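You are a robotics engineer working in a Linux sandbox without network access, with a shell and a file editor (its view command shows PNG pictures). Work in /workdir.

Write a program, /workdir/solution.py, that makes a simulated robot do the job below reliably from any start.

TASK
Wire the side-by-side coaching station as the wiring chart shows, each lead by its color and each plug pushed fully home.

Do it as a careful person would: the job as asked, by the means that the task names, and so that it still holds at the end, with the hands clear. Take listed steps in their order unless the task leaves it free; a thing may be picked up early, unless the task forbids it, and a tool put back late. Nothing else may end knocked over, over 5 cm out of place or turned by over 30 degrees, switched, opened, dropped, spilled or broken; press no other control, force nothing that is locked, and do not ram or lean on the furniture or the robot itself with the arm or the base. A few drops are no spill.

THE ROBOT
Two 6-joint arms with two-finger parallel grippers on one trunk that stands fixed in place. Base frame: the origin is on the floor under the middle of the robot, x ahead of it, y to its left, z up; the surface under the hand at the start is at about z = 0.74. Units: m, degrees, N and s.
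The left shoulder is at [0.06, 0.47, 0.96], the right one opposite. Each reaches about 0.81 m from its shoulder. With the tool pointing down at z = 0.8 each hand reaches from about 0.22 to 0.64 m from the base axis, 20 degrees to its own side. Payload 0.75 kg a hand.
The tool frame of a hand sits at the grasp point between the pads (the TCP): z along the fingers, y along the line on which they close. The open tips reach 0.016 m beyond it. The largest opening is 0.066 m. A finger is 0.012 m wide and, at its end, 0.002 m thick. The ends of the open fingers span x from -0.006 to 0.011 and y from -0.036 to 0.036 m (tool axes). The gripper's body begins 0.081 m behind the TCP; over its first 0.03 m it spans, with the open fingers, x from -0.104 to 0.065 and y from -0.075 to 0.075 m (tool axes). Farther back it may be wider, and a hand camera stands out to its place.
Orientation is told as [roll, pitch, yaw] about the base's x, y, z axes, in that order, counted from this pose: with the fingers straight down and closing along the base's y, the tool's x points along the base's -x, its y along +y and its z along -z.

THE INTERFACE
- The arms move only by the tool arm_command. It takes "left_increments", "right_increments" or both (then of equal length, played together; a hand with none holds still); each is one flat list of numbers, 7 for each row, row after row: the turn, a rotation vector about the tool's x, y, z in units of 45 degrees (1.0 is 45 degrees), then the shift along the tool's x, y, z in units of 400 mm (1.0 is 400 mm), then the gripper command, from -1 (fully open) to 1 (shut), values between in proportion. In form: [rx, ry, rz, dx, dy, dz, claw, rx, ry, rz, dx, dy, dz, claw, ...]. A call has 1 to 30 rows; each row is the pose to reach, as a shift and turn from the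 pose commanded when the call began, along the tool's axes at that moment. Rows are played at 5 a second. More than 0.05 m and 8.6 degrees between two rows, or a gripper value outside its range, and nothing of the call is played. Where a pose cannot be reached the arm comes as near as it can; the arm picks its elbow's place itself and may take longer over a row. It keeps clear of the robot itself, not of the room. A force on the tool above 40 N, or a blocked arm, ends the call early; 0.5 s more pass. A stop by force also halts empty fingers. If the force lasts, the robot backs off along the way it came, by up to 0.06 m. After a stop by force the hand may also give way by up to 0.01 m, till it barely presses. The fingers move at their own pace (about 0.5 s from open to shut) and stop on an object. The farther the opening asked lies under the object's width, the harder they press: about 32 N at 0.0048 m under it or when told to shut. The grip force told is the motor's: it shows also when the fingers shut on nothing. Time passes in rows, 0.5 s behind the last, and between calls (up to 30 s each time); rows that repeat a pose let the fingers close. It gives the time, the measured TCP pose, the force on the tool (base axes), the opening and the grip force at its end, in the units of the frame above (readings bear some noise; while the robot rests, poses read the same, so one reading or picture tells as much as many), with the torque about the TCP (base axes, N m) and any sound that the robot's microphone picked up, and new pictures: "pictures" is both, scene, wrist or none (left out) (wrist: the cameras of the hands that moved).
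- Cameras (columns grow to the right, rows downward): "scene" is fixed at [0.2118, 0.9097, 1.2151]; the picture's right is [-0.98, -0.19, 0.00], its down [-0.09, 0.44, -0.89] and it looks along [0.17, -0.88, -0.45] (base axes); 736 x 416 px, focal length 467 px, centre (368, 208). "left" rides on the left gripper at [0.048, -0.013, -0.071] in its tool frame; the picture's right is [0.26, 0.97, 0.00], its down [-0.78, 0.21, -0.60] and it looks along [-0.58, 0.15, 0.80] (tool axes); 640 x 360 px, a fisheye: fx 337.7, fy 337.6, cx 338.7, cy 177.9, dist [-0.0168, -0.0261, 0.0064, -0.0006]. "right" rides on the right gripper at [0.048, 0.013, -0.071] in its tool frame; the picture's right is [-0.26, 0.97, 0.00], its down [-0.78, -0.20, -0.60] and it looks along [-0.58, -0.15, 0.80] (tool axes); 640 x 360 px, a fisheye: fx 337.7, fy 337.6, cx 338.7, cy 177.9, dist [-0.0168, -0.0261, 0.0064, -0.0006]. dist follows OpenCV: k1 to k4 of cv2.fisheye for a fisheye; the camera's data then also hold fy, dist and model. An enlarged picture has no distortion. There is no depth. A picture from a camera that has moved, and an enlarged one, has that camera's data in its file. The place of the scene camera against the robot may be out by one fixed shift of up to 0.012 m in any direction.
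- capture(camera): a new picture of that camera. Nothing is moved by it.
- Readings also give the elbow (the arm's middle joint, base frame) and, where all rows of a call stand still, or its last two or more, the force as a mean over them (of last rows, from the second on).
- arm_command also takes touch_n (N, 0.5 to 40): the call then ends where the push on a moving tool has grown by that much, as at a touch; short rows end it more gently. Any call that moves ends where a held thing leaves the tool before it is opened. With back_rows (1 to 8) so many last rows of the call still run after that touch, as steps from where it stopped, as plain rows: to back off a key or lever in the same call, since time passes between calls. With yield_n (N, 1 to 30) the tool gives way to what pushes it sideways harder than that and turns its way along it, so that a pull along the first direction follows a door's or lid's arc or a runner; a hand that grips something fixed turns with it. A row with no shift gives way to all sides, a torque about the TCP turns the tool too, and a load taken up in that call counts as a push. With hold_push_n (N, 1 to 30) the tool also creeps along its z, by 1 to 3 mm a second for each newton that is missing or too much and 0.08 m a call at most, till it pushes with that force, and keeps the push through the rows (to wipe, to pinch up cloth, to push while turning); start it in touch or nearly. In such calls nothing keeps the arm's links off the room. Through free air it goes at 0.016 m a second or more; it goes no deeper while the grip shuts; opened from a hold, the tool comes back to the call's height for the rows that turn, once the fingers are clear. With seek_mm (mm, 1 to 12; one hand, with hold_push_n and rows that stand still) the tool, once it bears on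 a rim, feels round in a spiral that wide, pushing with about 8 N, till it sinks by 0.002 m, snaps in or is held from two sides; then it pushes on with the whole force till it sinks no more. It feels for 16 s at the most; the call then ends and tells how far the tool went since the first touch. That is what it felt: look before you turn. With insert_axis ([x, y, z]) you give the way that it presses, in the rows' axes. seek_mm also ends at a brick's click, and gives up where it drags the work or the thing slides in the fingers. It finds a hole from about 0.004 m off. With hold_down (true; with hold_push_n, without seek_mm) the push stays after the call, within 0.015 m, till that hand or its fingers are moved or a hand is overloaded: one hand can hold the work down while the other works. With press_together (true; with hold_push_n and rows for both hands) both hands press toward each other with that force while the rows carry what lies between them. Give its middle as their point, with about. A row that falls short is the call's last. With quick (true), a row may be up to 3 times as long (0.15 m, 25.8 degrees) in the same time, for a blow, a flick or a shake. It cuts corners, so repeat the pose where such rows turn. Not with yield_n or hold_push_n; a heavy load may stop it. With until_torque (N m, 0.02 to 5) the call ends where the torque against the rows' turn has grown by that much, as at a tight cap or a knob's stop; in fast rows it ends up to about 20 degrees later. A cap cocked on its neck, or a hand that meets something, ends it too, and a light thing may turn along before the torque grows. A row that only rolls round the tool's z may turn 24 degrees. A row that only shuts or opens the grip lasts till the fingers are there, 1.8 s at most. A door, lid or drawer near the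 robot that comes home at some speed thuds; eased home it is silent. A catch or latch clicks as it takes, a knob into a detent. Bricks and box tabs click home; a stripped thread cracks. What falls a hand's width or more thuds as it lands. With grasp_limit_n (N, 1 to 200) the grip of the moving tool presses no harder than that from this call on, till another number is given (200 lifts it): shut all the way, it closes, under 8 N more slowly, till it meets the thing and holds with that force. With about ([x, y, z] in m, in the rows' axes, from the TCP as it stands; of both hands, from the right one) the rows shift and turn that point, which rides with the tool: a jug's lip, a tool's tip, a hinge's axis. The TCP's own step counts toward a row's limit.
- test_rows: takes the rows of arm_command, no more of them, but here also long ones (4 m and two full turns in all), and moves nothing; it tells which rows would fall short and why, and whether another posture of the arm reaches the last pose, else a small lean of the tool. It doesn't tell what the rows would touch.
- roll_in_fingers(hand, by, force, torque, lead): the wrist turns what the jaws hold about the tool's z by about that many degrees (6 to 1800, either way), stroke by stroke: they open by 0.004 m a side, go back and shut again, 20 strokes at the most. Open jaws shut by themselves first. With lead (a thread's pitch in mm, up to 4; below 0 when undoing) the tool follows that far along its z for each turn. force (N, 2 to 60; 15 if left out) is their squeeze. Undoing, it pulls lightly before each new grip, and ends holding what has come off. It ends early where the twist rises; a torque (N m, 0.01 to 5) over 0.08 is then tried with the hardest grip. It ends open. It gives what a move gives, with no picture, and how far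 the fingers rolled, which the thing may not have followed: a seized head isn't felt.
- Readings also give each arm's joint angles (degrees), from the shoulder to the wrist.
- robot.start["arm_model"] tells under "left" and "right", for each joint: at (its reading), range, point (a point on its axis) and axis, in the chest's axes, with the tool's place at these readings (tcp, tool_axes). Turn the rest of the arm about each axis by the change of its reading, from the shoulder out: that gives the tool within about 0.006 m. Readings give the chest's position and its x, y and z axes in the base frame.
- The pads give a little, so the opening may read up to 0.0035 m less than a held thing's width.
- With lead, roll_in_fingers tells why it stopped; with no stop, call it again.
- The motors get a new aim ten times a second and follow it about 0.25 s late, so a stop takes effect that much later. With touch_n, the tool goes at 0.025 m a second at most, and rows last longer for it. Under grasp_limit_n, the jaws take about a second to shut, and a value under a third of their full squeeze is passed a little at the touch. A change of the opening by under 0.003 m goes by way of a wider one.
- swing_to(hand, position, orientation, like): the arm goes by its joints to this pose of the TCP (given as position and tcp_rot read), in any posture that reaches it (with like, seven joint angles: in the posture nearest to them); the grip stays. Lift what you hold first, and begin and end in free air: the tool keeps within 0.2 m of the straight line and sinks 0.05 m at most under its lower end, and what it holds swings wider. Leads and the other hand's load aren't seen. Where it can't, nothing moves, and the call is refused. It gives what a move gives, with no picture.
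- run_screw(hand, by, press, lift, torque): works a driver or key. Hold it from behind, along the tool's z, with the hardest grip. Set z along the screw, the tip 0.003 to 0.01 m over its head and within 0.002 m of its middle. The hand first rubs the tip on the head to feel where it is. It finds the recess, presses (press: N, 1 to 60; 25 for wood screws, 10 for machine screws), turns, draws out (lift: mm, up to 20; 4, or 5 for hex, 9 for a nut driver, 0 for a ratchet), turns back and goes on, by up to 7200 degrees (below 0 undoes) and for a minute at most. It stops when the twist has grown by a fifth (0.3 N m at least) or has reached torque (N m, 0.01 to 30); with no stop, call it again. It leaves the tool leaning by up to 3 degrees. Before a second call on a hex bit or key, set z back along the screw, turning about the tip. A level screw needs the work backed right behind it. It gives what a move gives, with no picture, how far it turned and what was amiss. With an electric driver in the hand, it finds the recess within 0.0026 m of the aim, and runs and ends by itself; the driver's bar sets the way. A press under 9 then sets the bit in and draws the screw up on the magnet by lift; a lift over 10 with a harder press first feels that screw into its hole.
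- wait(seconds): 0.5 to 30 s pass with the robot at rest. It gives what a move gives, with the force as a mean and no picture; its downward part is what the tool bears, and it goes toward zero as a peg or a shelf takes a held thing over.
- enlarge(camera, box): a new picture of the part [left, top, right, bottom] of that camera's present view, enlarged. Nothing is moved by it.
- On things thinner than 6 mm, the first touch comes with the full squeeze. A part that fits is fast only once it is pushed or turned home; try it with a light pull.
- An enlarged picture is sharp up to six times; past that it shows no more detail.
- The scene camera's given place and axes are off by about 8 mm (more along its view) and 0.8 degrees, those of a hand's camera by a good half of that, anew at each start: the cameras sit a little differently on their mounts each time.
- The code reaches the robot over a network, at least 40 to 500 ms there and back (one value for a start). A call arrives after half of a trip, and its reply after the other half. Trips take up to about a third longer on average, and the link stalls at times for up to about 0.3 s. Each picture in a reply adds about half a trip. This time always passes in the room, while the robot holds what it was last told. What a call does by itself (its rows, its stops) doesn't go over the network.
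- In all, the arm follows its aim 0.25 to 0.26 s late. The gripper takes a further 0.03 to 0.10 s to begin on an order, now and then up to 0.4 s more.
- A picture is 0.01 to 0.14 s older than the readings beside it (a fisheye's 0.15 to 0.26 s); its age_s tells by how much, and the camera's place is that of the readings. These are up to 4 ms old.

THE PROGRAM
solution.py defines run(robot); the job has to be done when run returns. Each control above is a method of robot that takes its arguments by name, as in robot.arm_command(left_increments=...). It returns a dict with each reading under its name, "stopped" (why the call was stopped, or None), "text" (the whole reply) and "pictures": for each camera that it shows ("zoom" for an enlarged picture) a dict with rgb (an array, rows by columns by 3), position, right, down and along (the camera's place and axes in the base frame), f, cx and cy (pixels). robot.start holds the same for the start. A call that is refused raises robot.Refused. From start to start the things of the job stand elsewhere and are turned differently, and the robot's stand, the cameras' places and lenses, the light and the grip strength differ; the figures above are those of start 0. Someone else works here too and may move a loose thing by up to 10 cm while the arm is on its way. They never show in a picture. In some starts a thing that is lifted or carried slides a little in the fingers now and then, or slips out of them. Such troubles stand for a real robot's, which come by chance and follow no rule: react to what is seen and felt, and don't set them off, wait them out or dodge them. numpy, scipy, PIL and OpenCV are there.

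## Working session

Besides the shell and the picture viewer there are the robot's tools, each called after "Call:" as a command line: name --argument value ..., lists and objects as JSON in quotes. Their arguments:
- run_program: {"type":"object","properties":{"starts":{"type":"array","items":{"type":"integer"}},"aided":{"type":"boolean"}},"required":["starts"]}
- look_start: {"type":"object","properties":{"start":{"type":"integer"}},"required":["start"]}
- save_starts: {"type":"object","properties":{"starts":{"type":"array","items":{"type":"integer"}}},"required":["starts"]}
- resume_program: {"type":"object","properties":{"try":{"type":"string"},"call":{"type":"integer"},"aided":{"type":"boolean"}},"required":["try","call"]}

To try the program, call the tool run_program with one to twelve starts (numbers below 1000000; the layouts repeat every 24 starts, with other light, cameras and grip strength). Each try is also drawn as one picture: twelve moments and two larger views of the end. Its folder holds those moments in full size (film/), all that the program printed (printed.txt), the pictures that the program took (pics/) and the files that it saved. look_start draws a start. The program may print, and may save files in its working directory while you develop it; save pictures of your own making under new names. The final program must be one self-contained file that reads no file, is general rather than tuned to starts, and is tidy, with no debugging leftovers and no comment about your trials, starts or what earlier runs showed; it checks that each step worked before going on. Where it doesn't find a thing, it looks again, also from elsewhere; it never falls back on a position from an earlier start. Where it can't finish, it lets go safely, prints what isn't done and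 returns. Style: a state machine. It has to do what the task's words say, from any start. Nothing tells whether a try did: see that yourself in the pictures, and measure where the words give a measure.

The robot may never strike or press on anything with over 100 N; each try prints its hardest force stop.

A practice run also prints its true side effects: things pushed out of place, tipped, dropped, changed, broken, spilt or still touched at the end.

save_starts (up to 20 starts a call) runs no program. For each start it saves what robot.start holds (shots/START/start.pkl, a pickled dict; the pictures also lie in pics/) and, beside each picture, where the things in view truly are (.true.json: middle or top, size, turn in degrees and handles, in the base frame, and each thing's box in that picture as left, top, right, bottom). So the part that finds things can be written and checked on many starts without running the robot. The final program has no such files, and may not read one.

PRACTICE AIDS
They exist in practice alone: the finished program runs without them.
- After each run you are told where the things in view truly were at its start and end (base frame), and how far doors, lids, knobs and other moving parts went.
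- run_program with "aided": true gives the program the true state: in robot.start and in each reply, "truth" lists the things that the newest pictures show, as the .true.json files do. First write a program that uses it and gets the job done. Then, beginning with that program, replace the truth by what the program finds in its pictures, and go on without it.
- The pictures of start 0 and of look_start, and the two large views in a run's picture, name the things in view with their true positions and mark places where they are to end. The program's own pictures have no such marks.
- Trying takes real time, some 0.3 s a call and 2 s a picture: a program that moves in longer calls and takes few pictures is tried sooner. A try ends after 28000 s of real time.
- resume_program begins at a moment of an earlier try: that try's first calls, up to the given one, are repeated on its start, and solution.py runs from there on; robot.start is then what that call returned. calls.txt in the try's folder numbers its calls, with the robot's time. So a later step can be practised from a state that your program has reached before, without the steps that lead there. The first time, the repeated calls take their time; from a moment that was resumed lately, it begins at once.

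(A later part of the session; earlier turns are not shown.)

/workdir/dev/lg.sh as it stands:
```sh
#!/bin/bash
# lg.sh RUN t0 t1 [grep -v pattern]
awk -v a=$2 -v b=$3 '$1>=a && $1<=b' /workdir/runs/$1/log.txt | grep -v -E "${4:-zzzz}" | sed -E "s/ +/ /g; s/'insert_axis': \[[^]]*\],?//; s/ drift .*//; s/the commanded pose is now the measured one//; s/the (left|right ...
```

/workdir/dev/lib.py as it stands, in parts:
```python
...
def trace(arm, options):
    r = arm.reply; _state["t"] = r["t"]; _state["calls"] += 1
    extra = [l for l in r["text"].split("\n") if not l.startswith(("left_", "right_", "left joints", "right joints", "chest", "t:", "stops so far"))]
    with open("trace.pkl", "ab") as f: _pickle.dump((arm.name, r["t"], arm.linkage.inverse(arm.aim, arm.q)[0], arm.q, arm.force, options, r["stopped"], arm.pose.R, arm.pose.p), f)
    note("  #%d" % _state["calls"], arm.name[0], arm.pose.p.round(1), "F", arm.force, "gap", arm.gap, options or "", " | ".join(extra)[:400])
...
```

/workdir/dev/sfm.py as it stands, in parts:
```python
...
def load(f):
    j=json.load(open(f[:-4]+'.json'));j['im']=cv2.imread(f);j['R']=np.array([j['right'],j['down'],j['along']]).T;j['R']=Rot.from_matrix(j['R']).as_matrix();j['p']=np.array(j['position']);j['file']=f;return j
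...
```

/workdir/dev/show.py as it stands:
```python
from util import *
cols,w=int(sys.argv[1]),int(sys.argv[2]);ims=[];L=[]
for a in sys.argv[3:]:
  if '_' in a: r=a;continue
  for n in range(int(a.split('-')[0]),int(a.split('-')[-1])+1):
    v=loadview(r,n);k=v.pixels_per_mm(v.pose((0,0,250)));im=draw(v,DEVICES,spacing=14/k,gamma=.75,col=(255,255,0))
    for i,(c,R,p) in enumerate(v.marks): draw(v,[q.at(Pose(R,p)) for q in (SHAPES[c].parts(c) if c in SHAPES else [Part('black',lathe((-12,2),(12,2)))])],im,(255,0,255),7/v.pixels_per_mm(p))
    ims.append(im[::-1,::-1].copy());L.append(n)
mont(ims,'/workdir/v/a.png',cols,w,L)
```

```bash
cd /workdir; dev/lg.sh 018_start41 232 460 "learn|located|pose |fits"
```

```text
 234.1 #115 l [-153.4 179.5 217.1] F [ 5.5 -3.3 0.1] gap 66.0   [-0.43 -0.17 -0.24 0.45 -0.17 -0.17] [-2.45 -0.61 -2.51]
 234.1 #116 view 41 l f 429.3
 234.1 cord left [-245.64 194.24 2. ] 172.0 lean 22.0 roll -12.0 True Tow(end=array([-260.53, 195.98, 2. ]), length=240.0, least=40.0)
 234.1 == approach yellow None 0.9
 242.3 #117 l [-255. 187. 72.1] F [-0.4 -1. 2. ] gap 44.0   [ 0.13 0.42 -0.23 0.71 0.07 -0.44] [1.65 0.88 2.38]
 242.3 #118 view 42 l f 590.5
 242.3 TRUTH hover [0.276, 0.224, 0.677] err [-60.73 -9.14 -64.14] yaw -63.0 tilt 125 [0.657, 0.697]
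 242.3 close 0.47
 242.3 hindrance 0.0 -15.5 pitch 0.01 roll 0.0 covered False room 13.0
 242.3 == take yellow None 0.9
 244.2 #119 l [-242.4 197.4 44.4] F [-2.5 2.2 1.2] gap 17.0   [ 0. 0.03 -0.05 0.59 -0.23 -0.3 ] [0.95 0.98 0.68]
 245.5 #120 l [-242.8 195.9 23.6] F [-2.3 3.1 2.5] gap 17.0   [ 0.03 0.09 0.33 -0.64 -0.42 0.36] [ 0.59 -0.57 1.36]
 246.8 #121 l [-241.3 194.2 23.3] F [-0.8 0.1 1.9] gap 6.0 
 247.6 #122 l [-242.2 195.7 19.5] F [ 0.5 -1. 3.4] gap 6.0   [-0.01 -0.01 0.25 0.05 -0.16 -0.23] [ 1.15 -1.02 0.81]
 249.1 #123 l [-242.5 195.7 19.3] F [ 1.2 -0.6 1.2] gap 0.7 
 249.1 TRUTH gripped [0.276, 0.223, 0.677] err [-61.6 -9.15 -63.94] yaw -63.0 tilt 125 [0.657, 0.696]
 249.1 aloft 0.81 0.7
 249.1 == lift yellow None 0.9
 250.3 #124 l [-242. 196.5 39.2] F [ 2.4 -2.2 -3.2] gap 0.7   [-0.04 -0.11 0.05 0.36 -0.29 -0.51] [ 0.48 0.78 -0.08]
 250.3 == haul yellow None 0.9
 255.1 #125 l [ 29.6 222.3 195.7] F [-6.1 1.2 -2.4] gap 0.7   [-0.31 -1.23 0.01 -1.22 -0.59 0.46] [ -4.76 -5.45 -14.09]
 255.1 hauled [ 34.37 227.75 209.78] Tow(end=array([-110.21, 212.11, 2. ]), length=240.0, least=-10)
 255.1 == put_down yellow None 0.9
 259.2 #126 l [-68.2 -25.4 30.7] F [-5.3 6.4 1. ] gap 0.7   [ 0.43 -0.6 0.09 0.94 -0.11 -0.12] [ 3.77 6.53 -6.62]
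 260.2 #127 l [-69.4 -29.8 21.6] F [-5.1 5.4 2.2] gap 0.7   [ 0.23 -0.38 0.74 0.34 -0.62 -0.07] [ 2.57 2.2 -0.66]
 260.2 == let_go yellow None 1.3
 261.5 #128 l [-70.1 -31.6 21.6] F [-3.6 3.5 2. ] gap 17.7 
 263.8 #129 l [-82. -22.3 113.4] F [ 5.7 -5.6 -0.7] gap 17.7 
 263.8 == choose yellow None 1.3
 263.8 order yellow:-125
 263.8 == search yellow None 1.3
 266.8 #130 l [-125. 244.1 225.8] F [ 4.4 -2.2 -0.2] gap 66.0   [ 0.41 0.98 -1.09 -0.63 1.2 0.53] [-0.31 1.39 2.1 ]
 266.8 #131 view 43 l f 465.3
 266.8 plug green [-231.65 261.56 6. ] 130.74 0.66 0.0
 266.8 plug green [-208.74 265.36 6. ] 145.14 0.61 0.0
 266.8 plug yellow [-50.11 108.3 6. ] 151.45 0.47 0.0
 266.8 plug red [-96.8 30.81 6. ] 59.65 0.59 0.0
 266.8 == choose_grasp yellow None 1.3
 266.8 grasp left [-50.11 108.3 6. ] 151.45 lean 22.0 roll -12.0 True 5.53
 266.8 == approach yellow coach amplifier LINE 1.3
 273.4 #132 l [-61.1 105.9 71.2] F [ 1.2 -0.6 2.4] gap 44.0   [ 0.15 -0.09 0.29 0.03 -0.12 0.08] [1.83 0.66 0.71]
 273.4 #133 view 44 l f 580.7
 273.4 plug yellow [-49.81 108.14 6. ] 150.91 0.69 0.0
 273.4 lying 0.73 0.74 -0.32 0.0 4.92
 273.4 TRUTH hover [0.528, 0.148, 0.746] err [-2.3 10.71 0.73] yaw -120.0 tilt 90 [0.738, 0.754]
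 273.4 close 0.69
 273.4 hindrance 0.1 -15.5 pitch -0.0 roll 0.0 covered False room 7.0
 273.4 == take yellow coach amplifier LINE 1.3
 275.5 #134 l [-52. 103.3 43.7] F [-4.4 3.4 1.6] gap 19.0   [-0.25 0.04 -0.1 0.02 -0.06 -0.43] [-1.85 -1.56 -0.18]
 276.4 #135 l [-50. 104.5 38.4] F [-4.1 3. 1. ] gap 19.0   [-0.01 -0.18 0.32 -0.19 -0.26 0.61] [ 0.19 -0.41 -0.46]
 277.6 #136 l [-49.7 105.7 21.7] F [-0.9 -0.1 2. ] gap 19.0   [ 0. -0.2 0.26 0.21 -0.39 -0.24] [ 0.43 0.84 -0.73]
 279.1 #137 l [-50.6 105.6 20.9] F [ 0.1 -0.9 1.5] gap 14.6 
 280.0 #138 l [-50.8 105.5 20.1] F [-1.6 1.9 4.5] gap 14.5   [ 0.03 0.08 0.09 -0.45 -0.44 0.26] [-0.64 0.54 0.58]
 281.4 #139 l [-49.5 104.2 19.9] F [-0.5 1. 4.2] gap 10.5 
 281.4 TRUTH gripped [0.528, 0.147, 0.746] err [-3.02 10.47 0.93] yaw -120.0 tilt 92 [0.738, 0.755]
 281.4 aloft 0.58 10.5
 281.4 == lift yellow coach amplifier LINE 1.3
 283.5 #140 l [-59.8 108.5 68.5] F [ 6.2 -2.5 -4.5] gap 10.5   [ 0.46 -0.35 0.25 -0.04 0.04 0.24] [ 3.05 3.21 -2.04]
 283.5 == put_down yellow coach amplifier LINE 1.3
 286.6 == recover yellow coach amplifier LINE 2.7
 286.6 == put_back yellow coach amplifier LINE 2.7
 291.1 #142 l [-50.5 119.4 32.4] F [ 1.2 -0.8 0.8] gap 10.5   [ 1.1 -0.19 -1.04 -0.13 -0.44 0.52] [-0.24 14.64 -8.09]
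 292.1 #143 l [-51.1 106.4 21.4] F [-3.8 3.5 1.8] gap 10.5   [ 0.1 -0.4 0.33 -0.53 -0.64 0.56] [-0.85 1.66 -3.12]
 292.1 == let_go yellow coach amplifier LINE 2.7
 293.4 #144 l [-49.9 104.4 22. ] F [-1.1 0.6 1.6] gap 20.6 
 295.0 #145 l [-64.2 105.9 58.6] F [ 4.5 -4.1 -2.1] gap 20.6 
 295.0 == choose yellow coach amplifier LINE 2.7
 295.0 order yellow:-125
 295.0 == search yellow coach amplifier LINE 2.7
 297.7 #146 l [-131.1 226.2 224.1] F [ 4.9 -2.4 0. ] gap 66.0   [-0.34 0.02 0.05 -0.17 -0.38 -0.05] [-2.47 -2.38 0.4 ]
 297.7 #147 view 45 l f 467.8
 297.7 plug yellow [-50.01 116.53 6. ] 146.19 0.49 0.0
 297.7 plug black [ 57.13 323.09 6.5 ] -3.65 0.39 0.0
 303.8 #148 l [-51.9 142.8 226.3] F [-6.3 5.1 -1.5] gap 66.0   [ 0.13 -0.51 0.66 -0.06 -0.44 0.01] [ 1.13 0.46 -1.44]
 303.8 #149 view 46 l f 463.3
 303.8 plug yellow [-50.67 116.45 6. ] 145.91 0.67 0.0
 303.8 == choose_grasp yellow coach amplifier LINE 2.7
 303.8 == choose_cord yellow None 2.7
 303.8 !! a plug cannot be gripped where it lies
 309.1 #150 l [-31.5 167.3 209. ] F [ 0.1 -0.2 0.6] gap 66.0   [ 0.11 -0.71 1.41 -0.04 -0.92 0.1 ] [1.71 0.2 0.62]
 309.1 #151 view 47 l f 431.5
 309.1 plug yellow [-50.58 116.36 6. ] 147.16 0.59 0.0
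 309.1 cord left [-33.42 64.3 2. ] 23.81 lean 22.0 roll -12.0 False Tow(end=array([-50.58, 116.36, 6. ]), length=80.0, least=40.0)
 309.1 == approach yellow None 3.2
 319.1 #152 l [-50.6 67.5 64. ] F [-1.4 0.4 0.9] gap 44.0   [-0.09 -0.84 0.5 0.51 -0.26 -0.52] [ 0.25 0.41 -5.66]
 319.1 #153 view 48 l f 607.7
 319.1 plug yellow [-42.96 122.98 6. ] 118.31 0.54 0.0
 319.1 TRUTH hover [0.537, 0.164, 0.746] err [-9.46 64.07 4.74] yaw -153.0 tilt 90 [0.738, 0.754]
 319.1 close 0.17
 319.1 !! it is not where it was seen
 319.1 == choose yellow None 3.45
 319.1 order yellow:-199
 319.1 == choose_grasp yellow None 3.45
 319.1 == choose_cord yellow None 3.45
 319.1 !! a plug cannot be gripped where it lies
 327.4 #154 l [-49.1 157. 209.7] F [-1.3 -0.8 -2.2] gap 66.0   [ 0.09 0.2 -0.12 -0.16 -0.06 -0.04] [-0.36 0.57 1.29]
 327.4 #155 view 49 l f 431.3
 327.4 plug yellow [-42.8 123.54 6. ] 117.4 0.53 0.0
 327.4 cord left [-61.24 70.55 2. ] -12.59 lean 22.0 roll 0.0 False Tow(end=array([-42.8 , 123.54, 6. ]), length=90.0, least=40.0)
 327.4 == approach yellow None 3.95
 335.9 #156 l [-75.7 74.4 67.9] F [ 1.2 -1.8 2.2] gap 44.0   [-0.05 0.07 -0.22 0.48 0.15 -0.36] [ 0.01 0.61 -0.14]
 335.9 #157 view 50 l f 612.7
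 335.9 plug yellow [-42.71 123.16 6. ] 118.39 0.74 0.0
 335.9 TRUTH hover [0.537, 0.164, 0.746] err [14. 64.32 4.73] yaw -153.0 tilt 90 [0.738, 0.754]
 335.9 close 0.47
 335.9 hindrance 0.01 -15.5 pitch -0.05 roll 0.0 covered False room 13.0
 335.9 == take yellow None 3.95
 338.9 #158 l [-65. 73. 41.] F [-3.6 3.6 0.6] gap 17.0   [ 0.08 -0.02 -0.13 -0.29 0.11 0.6 ] [-0.43 0.51 -1.06]
 340.0 #159 l [-63.5 72.7 22.8] F [-3.8 4. 2.6] gap 17.0   [ 0.07 -0.24 0.49 -0.09 -0.4 0.19] [ 1.09 0.14 -0.2 ]
 341.1 #160 l [-62.9 71.5 20.2] F [ 2. -0.4 2.3] gap 11.1   [-0.04 0.1 0.1 0.48 0.23 -0.43] [ 1.7 -1.03 2.14]
 341.9 #161 l [-63. 71.7 19.7] F [-0.9 1.1 4.7] gap 10.9   [-0.01 0.21 0.15 0.21 -0.03 0.13] [ 1.52 -0.85 3.15]
 342.8 #162 l [-62.7 71.9 19.5] F [-2. 0.8 5.9] gap 10.9   [ 0.01 0.34 0.16 0.28 -0.14 -0.25] [ 1.91 -0.64 4.43]
 344.1 #163 l [-62.4 72.2 19.3] F [-1.8 2.3 7.1] gap 2.0 
 344.1 TRUTH gripped [0.557, 0.154, 0.747] err [31.85 55.05 5.8 ] yaw -177.0 tilt 92 [0.738, 0.756]
 344.1 aloft 1.43 2.0
 344.1 == lift yellow None 3.95
 345.5 #164 l [-62. 72.4 39.4] F [ 4.6 -3.8 -2.6] gap 1.9   [-0.01 0.04 -0.13 0.27 0.2 -0.16] [0.31 0.18 0.05]
 345.5 == put_down yellow None 3.95
 347.8 #165 l [-195.4 100.1 37.1] F [ 1.4 -2. 1.6] gap 1.9   [ 0.14 0.08 -0.2 0.46 0.16 -0.53] [1.11 1.35 0.17]
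 348.9 #166 l [-196.3 99.4 23.2] F [-2. 2.9 1.8] gap 1.9   [-0.01 0.17 -0.08 0.19 -0.18 -0.25] [0.2 0.59 1.18]
 348.9 == let_go yellow None 4.35
 350.2 #167 l [-195.7 98. 23.9] F [-0.9 1.9 0.9] gap 17.9 
 352.4 #168 l [-210.5 100.3 122.4] F [-0.5 0.7 -2.7] gap 17.9 
 352.4 == choose yellow None 4.35
 352.4 order yellow:-125
 352.4 == search yellow None 4.35
 356.8 #169 l [-104.3 161.7 223.7] F [-2.4 1.4 0.9] gap 66.0   [-0.01 -0.44 0.73 -0.18 -0.59 0.3 ] [ 0.35 -1.05 -0.05]
 356.8 #170 view 51 l f 463.3
 356.8 plug yellow [-171.41 135.93 6. ] 155.3 0.66 0.0
 356.8 plug red [-96.91 30.14 6. ] 59.92 0.59 0.0
 356.8 plug black [-208.66 -32.71 6.5 ] 97.95 0.55 0.0
 356.8 plug black [-160.69 -27.6 6.5 ] 98.16 0.5 0.0
 356.8 == choose_grasp yellow None 4.35
 356.8 grasp left [-171.41 135.93 6. ] 155.3 lean 22.0 roll -12.0 False 0.65
 356.8 == approach yellow coach amplifier LINE 4.35
 362.9 #171 l [-159.8 120.4 69.6] F [ 1.4 -1. 2.5] gap 44.0   [ 0.03 -0.58 0.99 0.04 -0.31 -0.29] [ 1.89 -1.25 -0.97]
 362.9 #172 view 52 l f 625.3
 362.9 plug yellow [-171.2 136.71 6. ] 154.33 0.73 0.0
 362.9 lying 0.74 0.76 -2.22 0.0 4.56
 362.9 TRUTH hover [0.407, 0.176, 0.746] err [-2.26 8.04 0.77] yaw -115.0 tilt 90 [0.738, 0.754]
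 362.9 close 0.73
 362.9 hindrance 0.02 -15.5 pitch -0.0 roll 0.0 covered False room 13.0
 362.9 == take yellow coach amplifier LINE 4.35
 365.5 #173 l [-169.1 131.7 43.4] F [ 6.1 -4.8 -1.4] gap 25.0   [-0.06 -0.23 0.22 0.05 0. 0.01] [ 0.16 -0.54 -1.14]
 367.2 #174 l [-170.2 133.4 23.1] F [-0.5 0. 1.9] gap 25.0   [ 0.05 0.35 -0.68 -0.05 0.35 -0.16] [-0.97 1.16 0.11]
 368.5 #175 l [-171.2 134.7 20.5] F [-4.3 3.9 1.7] gap 15.0 
 369.3 #176 l [-169.3 133. 20.5] F [-4.4 4.3 2.8] gap 15.0   [ 0.05 0.17 -0.14 -0.03 -0.09 -0.01] [-0.15 0.57 1.04]
 370.6 #177 l [-168.7 132.2 20. ] F [-4.1 3.7 2. ] gap 10.4 
 370.6 TRUTH gripped [0.407, 0.176, 0.746] err [-2.71 8.27 1.26] yaw -115.0 tilt 90 [0.738, 0.755]
 370.6 aloft 1.04 10.4
 370.6 == lift yellow coach amplifier LINE 4.35
 372.7 #178 l [-162. 122.7 70.2] F [ 1.5 -0.7 -2.3] gap 10.4   [-0.04 -0.03 -0.07 0.13 -0.07 0.14] [-0.43 0.5 -0.37]
 372.7 #179 view 53 l f 623.9
 372.7 lifted 0.43 [-0. -0.35 0.66 0.45 -0.02 0.39]
 372.7 TRUTH lifted [0.414, 0.167, 0.797] err [-1.81 8.68 1.78] yaw -115.0 tilt 90 [0.789, 0.805]
 372.7 == carry yellow coach amplifier LINE 4.35
 380.3 #180 l [-76.3 233.9 86.7] F [ 4.6 -2.8 -2.2] gap 10.4 
 383.5 #181 l [-48.6 268.3 42.8] F [1.1 0.1 1.8] gap 10.4   [-0.03 0.04 0.01 -1.49 0.22 1.13] [-0.62 -2.68 0.11]
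 383.5 == align yellow coach amplifier LINE 4.35
 383.5 #182 view 54 l f 595.4
 383.5 in hand 0.42 [-0. 0.24 -0.97 0.05 -0.28 -0.02]
 383.5 TRUTH align [0.536, 0.307, 0.768] err [-6.06 10.92 0.12] yaw 89.0 tilt 89 [0.76, 0.776]
 385.2 #183 l [-43.4 270.1 42.8] F [-4.7 1.4 0.3] gap 10.4   [ 0.02 0.02 0.02 -0.99 -0.05 0.62] [-0.81 -1.09 -0.17]
 386.0 #184 l [-38.9 270.9 42.7] F [-3.8 1.8 1.2] gap 10.4   [-0.04 0.1 -0.27 0.01 0.24 -0.07] [-0.88 -0.24 -0.22]
 386.9 #185 l [-33.9 272. 42.9] F [-4.9 2. 1.6] gap 10.4   [ 0. 0.11 -0.29 0.49 0.25 -0.25] [-0.39 0.8 -0.05]
 386.9 TRUTH before [0.551, 0.311, 0.768] err [-5.91 11.25 0.01] yaw 90.0 tilt 90 [0.761, 0.776]
 386.9 == insert yellow coach amplifier LINE 4.35
 395.5 TRUTH pushed [0.569, 0.31, 0.768] err [-6. 11.65 1.13] yaw 90.0 tilt 90 [0.76, 0.775]
 395.5 == let_go yellow coach amplifier LINE 4.35
 396.8 #187 l [-15.3 270.7 42.1] F [-0.9 0.3 0.7] gap 20.4 
 398.4 #188 l [-25.4 271.2 87.8] F [ 5.6 -1.7 -1.5] gap 20.4 
 398.4 == choose yellow coach amplifier LINE 4.35
 398.4 == inspect yellow coach amplifier LINE 4.35
 398.4 == check yellow coach amplifier LINE 4.35
 402.7 #189 l [-22.4 260.1 164.3] F [-6.9 2.4 -1.4] gap 66.0   [-0.01 -0.56 0.12 -0.05 -0.04 -0.05] [-0.23 -0.25 -4.59]
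 402.7 #190 view 55 l f 611.4
 402.7 seat 0.5 [ 0.59 -0.06 -0.05] coach amplifier LINE
 402.7 == choose yellow coach amplifier LINE 4.35
 402.7 == inspect yellow coach amplifier LINE 4.35
 402.7 == check yellow splitter COACH 4.35
 405.3 #191 l [-23.1 161.7 159.3] F [-0.2 1.6 0.4] gap 66.0   [-0.13 -0.06 -0.03 0.2 0.4 -0.13] [ 0.75 -0.87 -0.8 ]
 405.3 #192 view 56 l f 619.6
 405.3 seat 0.5 [-1.17 -0.36 -0.85] splitter COACH
 405.3 !! the plug is not fully home
 405.3 == press yellow splitter COACH 5.35
 410.1 #193 l [-47.2 146.1 71.9] F [ 1. -0.8 1.3] gap 24.7   [-0.01 -0.38 0.12 0.59 0.18 -0.67] [ 1.02 0.51 -2.52]
 411.0 #194 l [-44.6 147.4 56.6] F [-3.8 3.2 1.8] gap 24.7   [ 0.12 0.05 -0.24 0.05 0.02 0.29] [-0.34 1.75 -0.8 ]
 412.0 #195 l [-40.6 146.9 42. ] F [-5. 2.3 1.6] gap 24.7   [-0.01 0.28 -0.2 0.3 -0.24 -0.48] [-0.39 1.21 1.61]
 413.1 #196 l [-37.6 144.6 38.5] F [-4. 3.7 0.4] gap 24.7   [-0.16 -0.04 -0.1 -0.01 0.03 0.05] [-1.37 -1.06 -0.89]
 414.3 #197 l [-37.1 145.1 38.5] F [-7.1 4.5 2.7] gap 6.3 
 431.6 #198 l [-35.4 143.9 34.2] F [-10.6 1.6 8.3] gap 5.8 {'hold_push_n': 24, 'seek_mm': 4, } went: [0.0016, -0.001, -0.0038]
 432.4 #199 l [-35.9 144.6 34.3] F [ 7.4 -4.3 5.7] gap 6.0 
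 433.7 #200 l [-39.6 142.9 32.9] F [ 2. -0.9 -0.4] gap 17.9 
 435.4 #201 l [-54. 144.3 74.5] F [ 3.6 -3.3 -1.4] gap 17.9 
 435.4 == check yellow splitter COACH 5.35
 439.7 #202 l [-32.5 162.4 150.7] F [-5. 2.3 0.1] gap 66.0   [-0.37 1.66 -4.9 -0.25 3.3 0.34] [-8.64 -0.19 -9.44]
 439.7 #203 view 57 l f 611.1
 439.7 seat 0.44 [-0.3 0.01 -0.64] splitter COACH
 439.7 == choose yellow splitter COACH 5.35
 439.7 == inspect yellow splitter COACH 5.35
 443.9 #204 l [-275.6 435.7 222.4] F [3.5 0.2 0.1] gap 66.0   [ 0.19 0.86 -0.38 -0.97 1.12 0.51] [ 1.94 -2.26 1.95]
```

```bash
cd /workdir; grep -E "#14[01] " runs/018_start41/log.txt | cut -c1-900; grep -E "^ *14[01]\b" runs/018_start41/calls.txt | cut -c1-600; cd dev; python - <<'E'
import pickle, numpy as np
np.set_printoptions(precision=1, suppress=True, linewidth=200)
f=open('/workdir/runs/018_start41/trace.pkl','rb')
while True:
    try: r=pickle.load(f)
    except EOFError: break
    if 280<r[1]<293: print(r[1], np.degrees(r[2]), np.degrees(r[3]), r[4], r[8])
E
python show.py 2 700 018_start41 43 44 45 56
```

```text
 283.5   #140 l [-59.8 108.5  68.5] F [ 6.2 -2.5 -4.5] gap 10.5  
 286.6   #141 l [-78.1 182.   70.6] F [  9.4 -13.5  -7.6] gap 10.5  stopped in row 12 (left hand): the force on the tool passed its limit at 40 N (the readings are from after the stop); the commanded pose is now the measured one
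140 276.4 s arm_command
141 277.6 s arm_command
281.4 [ 40.8  50.2  77.  -29.2  39.1  24.4] [ 40.8  48.9  76.6 -29.5  39.   24.5] [-0.5  1.   4.2] [-49.5 104.2  19.9]
283.5 [ 41.8  40.2  80.2 -27.3  43.6  22.4] [ 41.2  41.8  79.5 -27.3  43.4  22.3] [ 6.2 -2.5 -4.5] [-59.8 108.5  68.5]
286.6 [ 24.8  32.5  97.   23.6  34.7 -61.6] [ 24.8  32.5  97.   23.6  34.7 -61.6] [  9.4 -13.5  -7.6] [-78.1 182.   70.6]
291.1 [ 40.7  47.7  77.1 -28.   41.2  22.9] [ 39.7  46.7  77.7 -27.8  41.9  22.2] [ 1.2 -0.8  0.8] [-50.5 119.4  32.4]
292.1 [ 40.9  49.6  76.2 -29.   39.6  24. ] [ 40.6  48.7  76.3 -28.3  40.5  23.3] [-3.8  3.5  1.8] [-51.1 106.4  21.4]
```

View /workdir/v/a.png

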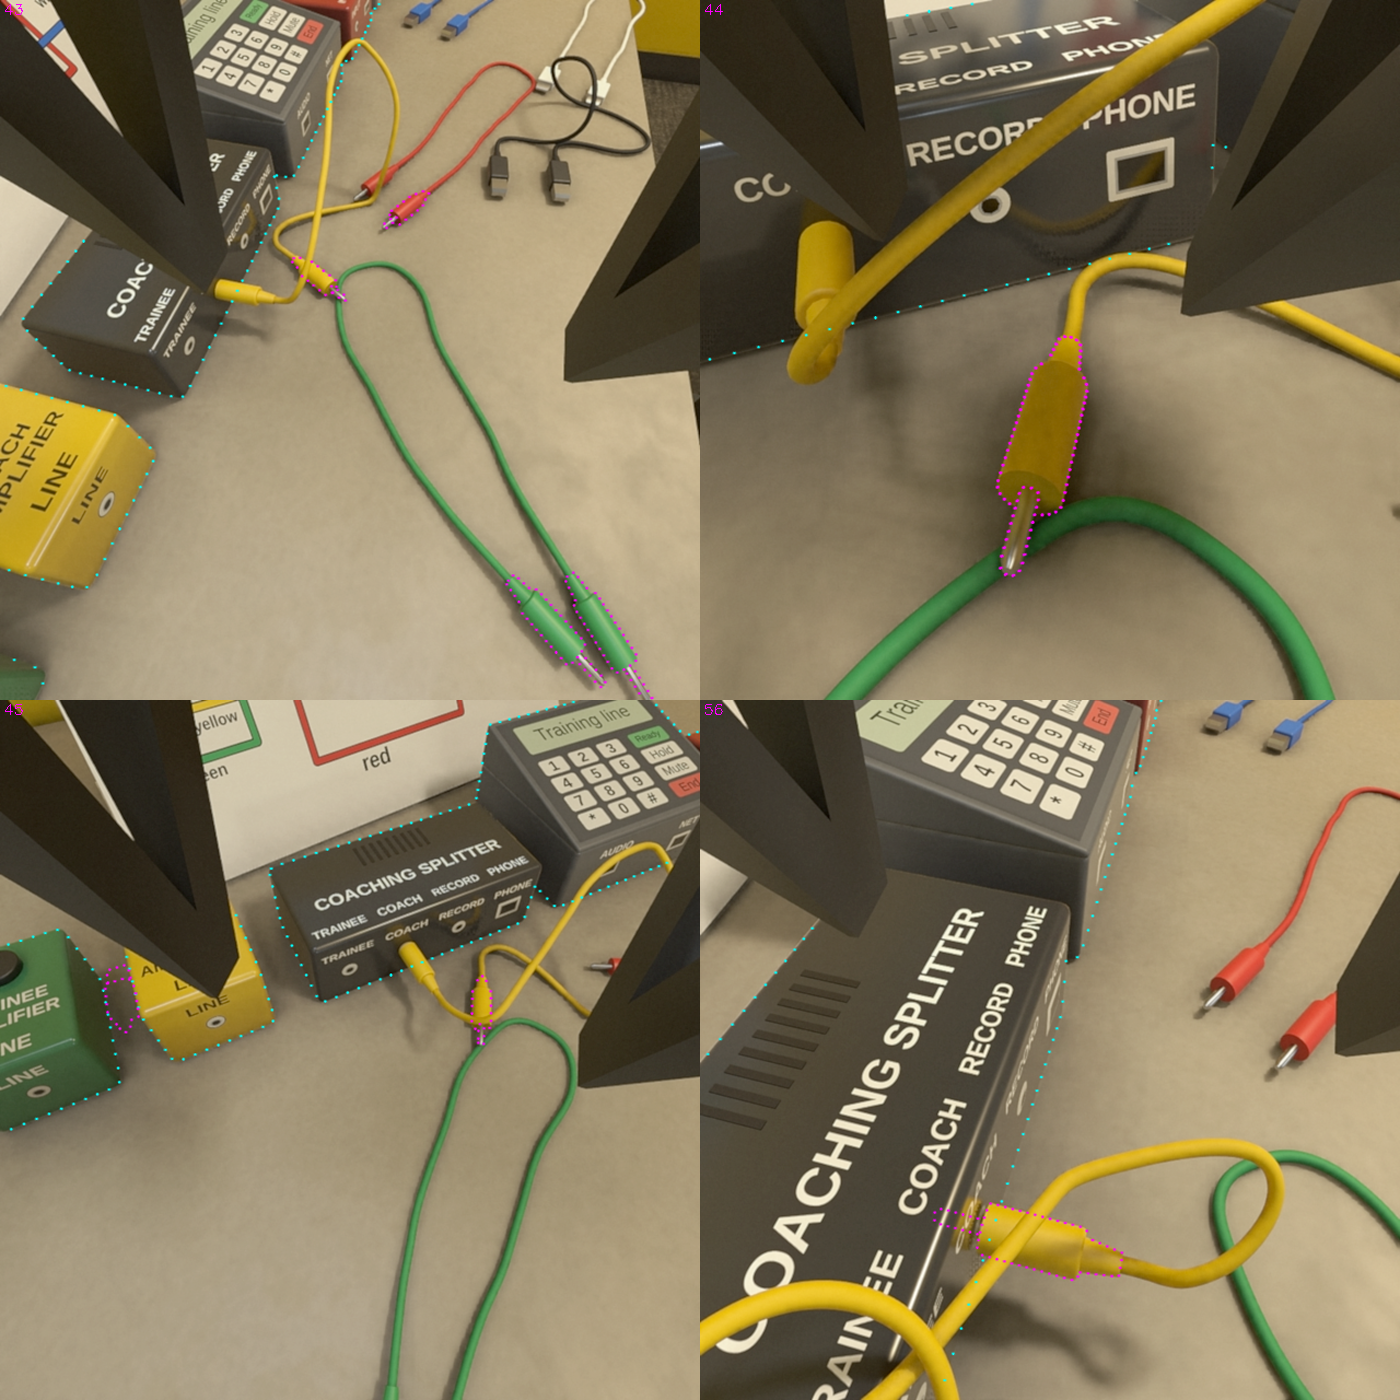

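```bash
cd /workdir; cat dev/ed.py; cat dev/mkres.py; cat src/40_plugs.py
```

```text
import re
def sub(f,a,b,n=1):
    f='/workdir/src/'+f.replace('.py','')+'.py';s=open(f).read(); assert a in s,(f,a); open(f,'w').write(s.replace(a,b,n))
def func(f,name,new):
    """replace a whole def (top level or method) by new text"""
    f='/workdir/src/'+f.replace('.py','')+'.py';L=open(f).read().split('\n')
    i=[k for k,l in enumerate(L) if re.match(r' *def %s\('%name,l)];assert len(i)==1,(name,i);i=i[0];ind=len(L[i])-len(L[i].lstrip());j=i+1
    while j<len(L) and (not L[j].strip() or len(L[j])-len(L[j].lstrip())>ind): j+=1
    while not L[j-1].strip(): j-=1
    open(f,'w').write('\n'.join(L[:i]+(new.strip('\n').split('\n') if new else [])+L[j+(not new):]))
# mkres.py layout x y "vacant names" limit : solution.py for resume_program
from util import *
st=pickle.load(open(f'/workdir/shots/{sys.argv[1]}/start.pkl','rb'))
am=json.loads(json.dumps(st['arm_model'],default=lambda a:a.tolist()))
src=open('lib.py').read()+f'''
DEV_LIMIT={sys.argv[5]}
class _R:
    def __init__(s,r): s.r=r; s.start=dict(r.wait(seconds=0.5)); s.start["arm_model"]={am!r}; s.start["pictures"]={{c:r.capture(camera=c)["pictures"][c] for c in("left","right","scene")}}
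    def __getattr__(s,n): return getattr(s.r,n)
def run(robot):
    global find_station
    find_station=lambda p:Pose(p=({sys.argv[2]},{sys.argv[3]},740))
    J=Job(_R(robot))
    def preset():
        J.wiring=dict(zip(SOCKETS,'green yellow green yellow red black black blue red white white blue'.split()))
        J.table.seated={{s:c for s,c in J.wiring.items() if s.name not in {sys.argv[4]!r}}};J.snapped=set(J.table.seated)
        return J.survey
    J.read_chart=preset
    J.run();flush()
'''
open('/workdir/solution.py','w').write(src)
# ---------------------------------------------------------------- finding the plugs

@dataclass(eq=False)
class Plug:
    colour: str
    pose: Pose
    score: float = 1.0
    shape: Shape = None
    under: frozenset = frozenset()  # the colours of the leads that lie over it

    def __post_init__(self):
        self.shape = self.shape or SHAPES[self.colour]

    @property
    def parts(self):
        return self.shape.parts(self.colour)

    @property
    def middle(self):
        return self.pose(-BODY_LENGTH / 2 * X)

    @property
    def pitch(self):
        return -np.arcsin(self.pose.R[2, 0])

    @property
    def reversed(self):
        return replace(self, pose=self.pose @ Pose(turn(np.pi * Z), -BODY_LENGTH * X))

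    @property
    def roll(self):
        """How far it is rolled from lying flat, either face up."""
        return 0.0 if self.shape.round else wrap(2 * np.arctan2(*self.pose.R[2, 1:])) / 2

    @property
    def points(self):
        return self.pose(np.vstack([part.points for part in self.parts]))

    @property
    def across(self):
        return self.span(self.footprint.R[:, 1])

    @property
    def footprint(self):
        """The upright frame on the table under the plug."""
        return Pose(turn(self.pose.heading * Z), self.pose.p * (1, 1, 0))

    def span(self, direction):
        return np.ptp(self.parts[0].points @ (direction @ self.pose.R))

    def placed(self, R, middle):
        return replace(self, pose=Pose(R, middle + R[:, 0] * BODY_LENGTH / 2))

    def is_at(self, other, within):
        return self.colour == other.colour and np.linalg.norm(self.middle - other.middle) < within


class PlugMatch(Match):
    """A match that also counts the edges between a plug's faces, and gives more for explaining a longer outline."""

    def __init__(self, view, plug, frame, depths=(0.8, 2), spacing=2):
        parts = [part.at(plug.pose) for part in plug.parts]
        super().__init__(view, [part.at(frame.inv) for part in parts], frame, depths, spacing)
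        places, first, second = np.moveaxis(plug.shape.creases[::spacing // 2] @ plug.pose.R.T, 1, 0)
        places = places + plug.pose.p
        toward = unit(view.pose.p - places)
        seen = np.minimum(np.sum(first * toward, axis=1), np.sum(second * toward, axis=1)) > 0.2
        along = unit(view.project(places + np.cross(first, second)) - view.project(places))
        self.creases, self.crease_ways = frame.inv(places[seen]), -doubled(*along[seen].T)
        self.full_marks = len(self.rim) + len(self.creases) / 2 + 100 / spacing

    def contrast(self, colour, inner, outer):
        return np.clip(sample(self.view.tone(colour), inner) - sample(self.view.tone(colour), outer), 0, 0.7)

    def marks(self, pixels):
        return super().marks(pixels) + np.sum(sample(self.view.soft_edges, pixels(self.creases)) * self.crease_ways, axis=(1, 2))


def fitted(view, plug, sigma, tries=200, shrinks=(0.5, 0.3), leash=0.0, axes=None):
    """The plug where it fits the view best, a step of about `sigma` away along its own axes or along these."""
    frame = Pose(plug.pose.R if axes is None else axes, plug.middle)
    pose, score = PlugMatch(view, plug, frame).search(sigma, tries, shrinks, leash)
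    return replace(plug, pose=pose @ frame.inv @ plug.pose, score=score)


def thick_spots(view, colour):
    """Places on the table where something of that colour is about as thick as a plug."""
    mask = np.uint8((view.likeness(colour) > 0.5) & (view.hidden | view.built == 0))
    mask = cv2.morphologyEx(mask, cv2.MORPH_CLOSE, np.ones((3, 3)))
    depth = cv2.GaussianBlur(cv2.distanceTransform(mask, cv2.DIST_L2, 5), (0, 0), 1.0)
    rows, columns = np.nonzero((depth == ndimage.maximum_filter(depth, 9)) & (depth > 2))
    places, spots = view.on_level(np.c_[columns, rows] + 0.5, 6.0), []
    radii = (depth[rows, columns] + 0.5) / view.pixels_per_mm(places)
    for i in np.argsort(abs(radii - 7)):
        apart = all(np.linalg.norm(places[i] - spot) > 12 for spot in spots)
        if 3.4 < radii[i] < 15 and apart and -310 < places[i, 0] < 110 and view.shows_well(places[i]):
            spots.append(places[i])
    return spots[:10]


def judged(view, plug):
    """The plug, marked down for gaps or other colours in its body, for its own colour ahead and for no cable behind."""
    unseen = view.hidden | view.built
    behind = unseen | view.cover([plug.parts[0].at(plug.pose)], 0.5)

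    def share(points, mask, otherwise, colour=plug.colour):
        uv = view.project(plug.pose(points))
        seen = sample(mask, uv, 255) == 0
        return np.max((np.sum(sample(view.likeness(colour), uv) * seen, axis=-1) + otherwise) / (seen.sum(axis=-1) + 1))

    def fan(start, lengths, pitches, swing):
        bends = turn(grid((0,), pitches, range(-swing, swing + 1, 5)) * DEG)
        return start * X + np.outer(lengths, X) @ np.swapaxes(bends, 1, 2)

    inside = grid(range(-23, -2, 2), (-3, 0, 3), (-2, 2))
    body = share(inside, unseen, 0.8)
    foreign = max(share(inside, unseen, 0, colour) for colour in {"green", "red", "blue"} - {plug.colour})
    ahead = share(fan(0, range(12 if plug.colour == "white" else 7, 26, 2), (0,), 5), behind, 0)
    tail = share(fan(-BODY_LENGTH - BOOT_LENGTH, range(-15, -2), (-25, 0, 25), 45), behind, 0.8)
    gaps = 0.1 * (1 - body) - 0.08 if plug.colour in ("black", "white") else 0.4 * (1 - body)
    return replace(plug, score=plug.score - gaps - 0.5 * ramp(foreign, 0.3, 0.7) - 0.25 * ahead - 0.2 * (1 - tail))


def slid(view, plug):
    """The plug, shifted and turned a little on the table to where it fits the view best."""
    return fitted(view, plug, spread((0, 0, 4), (2.5, 1.2, 0)), 160, (0.5, 0.3, 0.15), axes=plug.footprint.R)


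def clearest(plugs):
    return sorted(plugs, key=lambda plug: -plug.score)


def laid(view, plug, heading, pitch, roll):
    """The plug turned so and resting on the table, at the same place in the view."""
    plug = plug.placed(turn(heading * Z) @ turn(pitch * Y) @ turn(roll * X), plug.middle)
    return plug.placed(plug.pose.R, view.on_level(view.project([plug.middle]), plug.middle[2] - plug.points[:, 2].min())[0])


def plug_at(view, colour, spot):
    """The plug that, lying flat or on its side at about this spot, fits the view best."""
    plug, guesses = Plug(colour, Pose()).placed(np.eye(3), spot), []
    rolls = (0, np.pi / 2) if plug.shape is USB else (0,)
    for heading, roll in product(np.arange(0, 360, 20) * DEG, rolls):
        guess = laid(view, plug, heading, 0, roll)
        frame = Pose(guess.footprint.R, guess.middle)
        pose, score = PlugMatch(view, guess, frame, (2,), 4).search(spread((0, 0, 6), (5, 2, 0)), 100, (0.4,))
        guesses.append(Plug(colour, pose @ frame.inv @ guess.pose, score))
    plugs = clearest(slid(view, guess) for guess in clearest(guesses)[:2 * len(rolls) + 1])
    return clearest(judged(view, plug) for plug in plugs + [slid(view, plugs[0].reversed)])[0]


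def lying_plug(view, plug):
    """The plug as a close view shows it: flat on the table, or else tilted and rolled as its cable holds it."""
    rolls = (0,) if plug.shape.round else (0, 45, 90, 135)
    guesses = [slid(view, laid(view, plug, plug.pose.heading, pitch * DEG, roll * DEG))
               for pitch, roll in product((0, 14, 28, -14, -28), rolls)]
    flat = fitted(view, slid(view, guesses[0]), spread((0, 0, 1), (0.5, 0.3, 0)))
    sigma = spread((0 if plug.shape.round else 10, 4, 2), (1.5, 0.6, 1.5))
    free = clearest(fitted(view, fitted(view, guess, sigma), 0.4 * sigma) for guess in clearest(guesses)[:4])[0]
    TUNE["last"] = flat, free; note("    lying", flat.score, free.score, free.pitch / DEG, free.roll / DEG, free.middle[2])  #DEV
    alike = abs(free.pitch) < 5 * DEG and abs(free.roll) < 15 * DEG and free.middle[2] < flat.middle[2] + 4
    return flat if alike or flat.score > free.score - 0.04 else free


def find_plugs(view, colour):
    """The plugs of that colour that lie on the table in this view, the clearest first."""
    plugs = []
    for plug in clearest(plug_at(view, colour, spot) for spot in thick_spots(view, colour)):
        whole = view.shows(plug.pose(np.outer((-BODY_LENGTH - BOOT_LENGTH, -BODY_LENGTH / 2, 6), X))).all()
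        if whole and plug.score > 0.39 and not any(plug.is_at(other, 12) for other in plugs):
            plugs.append(replace(plug, under=leads_over(view, plug)))
    return plugs


def leads_over(view, plug):
    """The colours of the other leads that lie over the plug's body."""
    uv = view.project(plug.footprint(grid(range(-28, -1), (-3, 0, 3), (plug.middle[2] + 3,))))
    own = sample(view.likeness(plug.colour), uv)
    return frozenset(colour for colour in SHAPES if np.sum(sample(view.likeness(colour), uv) > own + 0.7) > 4)


def crossed_by_cable(view, plug):
    """Whether another lead lies across the front half of the plug."""
    places = grid(range(-10, plug.shape.tip[0] + 1), (0,), (plug.span(Z) / 2,))[:, None, None]
    wings = grid(range(-10, 11, 2), (plug.across / 2 + 4,), (0,))[:, None] * np.linspace(-1, 1, 7)[:, None]
    uv = view.project(Pose(plug.footprint.R, plug.pose.p)(places + wings))
    return any(sample(view.likeness(colour), uv).min(axis=2).max() > 0.6 for colour in SHAPES if colour != plug.colour)


def refit(view, plug, sigma):
    """The plug fitted closely to the view, given that it is off by a step of about `sigma`."""
    return fitted(view, plug, sigma, 1000, (0.4, 0.3, 0.2, 0.12, 0.07), 0.02)


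def sharpened(view, plug, sigma):
    """The plug with its outline drawn onto the very edges."""
    frame = Pose(plug.pose.R, plug.middle)
    within = frame.inv @ plug.pose
    return replace(plug, pose=fit_pose([view], [part.at(within) for part in plug.parts], frame, frame, sigma, (1.0, 0.6), 1)[0] @ within)


def held_plug(view, plug, margin):
    """The plug as the view shows it in the fingers: about as believed, unless another way fits better by this margin."""
    kept, guesses = refit(view, plug, spread((0, 2, 1), (1.5, 0.4, 0.8))), []
    nearer = plug.pose.R @ unit(plug.pose.inv(view.pose.p) * (1, 0, 1))
    for pitch, depth in product((0, 14, 28, -14, -28, -45, -62), (0, -4, 4)):
        guess = plug.placed(plug.pose.R @ turn(pitch * DEG * Y), plug.middle + depth * nearer)
        guesses.append(fitted(view, guess, spread((0, 0, 1), (4, 0.4, 2)), 160))
    sigma = spread((0, 4, 1), (1.5, 0.3, 1.5))
    slipped = clearest(fitted(view, fitted(view, guess, sigma), 0.4 * sigma) for guess in clearest(guesses)[:3])[0]
    TUNE["last"] = kept, slipped; note("    fits", kept.score, slipped.score, plug.pose.step_to(slipped.pose) / spread(1, 1))  #DEV
    return sharpened(view, slipped if slipped.score > kept.score + margin else kept, spread((0.1, 2, 1.5), (2, 0.4, 0.7)))


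def seated_plug(view, socket, colour):
    """The plug as the view shows it in this socket, straight or standing out aslant; its score is low if there is none."""
    sigma = spread((0.1, 1.5, 1), (5, 0.6, 0.6))
    plug = sharpened(view, refit(view, Plug(colour, Pose(p=socket.centre - 2 * X)), sigma), sigma)
    if plug.score < 0.35:
        guesses = [Plug(colour, Pose(R, socket.centre - 6 * R[:, 0])) for R in turn(grid((0,), (-10, 0), (-10, 0, 10)) * DEG)]
        plug = clearest([plug] + [fitted(view, guess, spread((0, 3, 4), (3, 1, 1)), 300, (0.5, 0.3, 0.15)) for guess in guesses])[0]
    mark([view], colour, plug.pose); note("seat", plug.score, plug.pose.p - socket.centre, socket.name)  #DEV
    return plug


def follow_cord(view, plug):
    """Places 5 mm apart along a plug's cable, taken to lie on the table, as far as the view shows it."""
    boot, place = view.on_level(view.project(plug.pose(np.outer((-BODY_LENGTH, -BODY_LENGTH - BOOT_LENGTH), X))), 2.0)
    heading, path, blind = np.arctan2(*(place - boot)[1::-1]), [place], 0
    bends, likeness = np.radians(np.arange(-40, 41, 4)), view.likeness(plug.colour) * (view.hidden == 0)
    while len(path) < CORD_LENGTH / 5 and blind < 6:
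        ways = turn(np.outer(heading + bends, Z))
        lines = path[-1] + grid(range(2, 13), (-5, 0, 5), (0,)) @ np.swapaxes(ways, 1, 2)
        right, middle, left = np.moveaxis(sample(likeness, view.project(lines)).reshape(len(bends), -1, 3), 2, 0)
        scores = np.mean(middle - 0.7 * np.minimum(left, right) - 0.15 * (left + right), axis=1) - 0.2 * abs(bends)
        blind = 0 if scores.max() > 0.25 else blind + 1
        heading += bends[scores.argmax()]
        path.append(path[-1] + 5 * ways[scores.argmax(), :, 0])
    return np.array(path[:len(path) - blind])


def cord_pieces(path, colour):
    """The straight pieces of a cable, heading toward the path's start, with their distances from it."""
    for i in range(3, len(path) - 3):
        chord = path[i - 3] - path[i + 3]
        if np.linalg.norm(chord) > 28.5:
            pose = Pose(turn(np.arctan2(chord[1], chord[0]) * Z), path[i] + unit(chord) * BODY_LENGTH / 2)
            yield 5.0 * i, Plug(colour, pose, shape=CORD)
```

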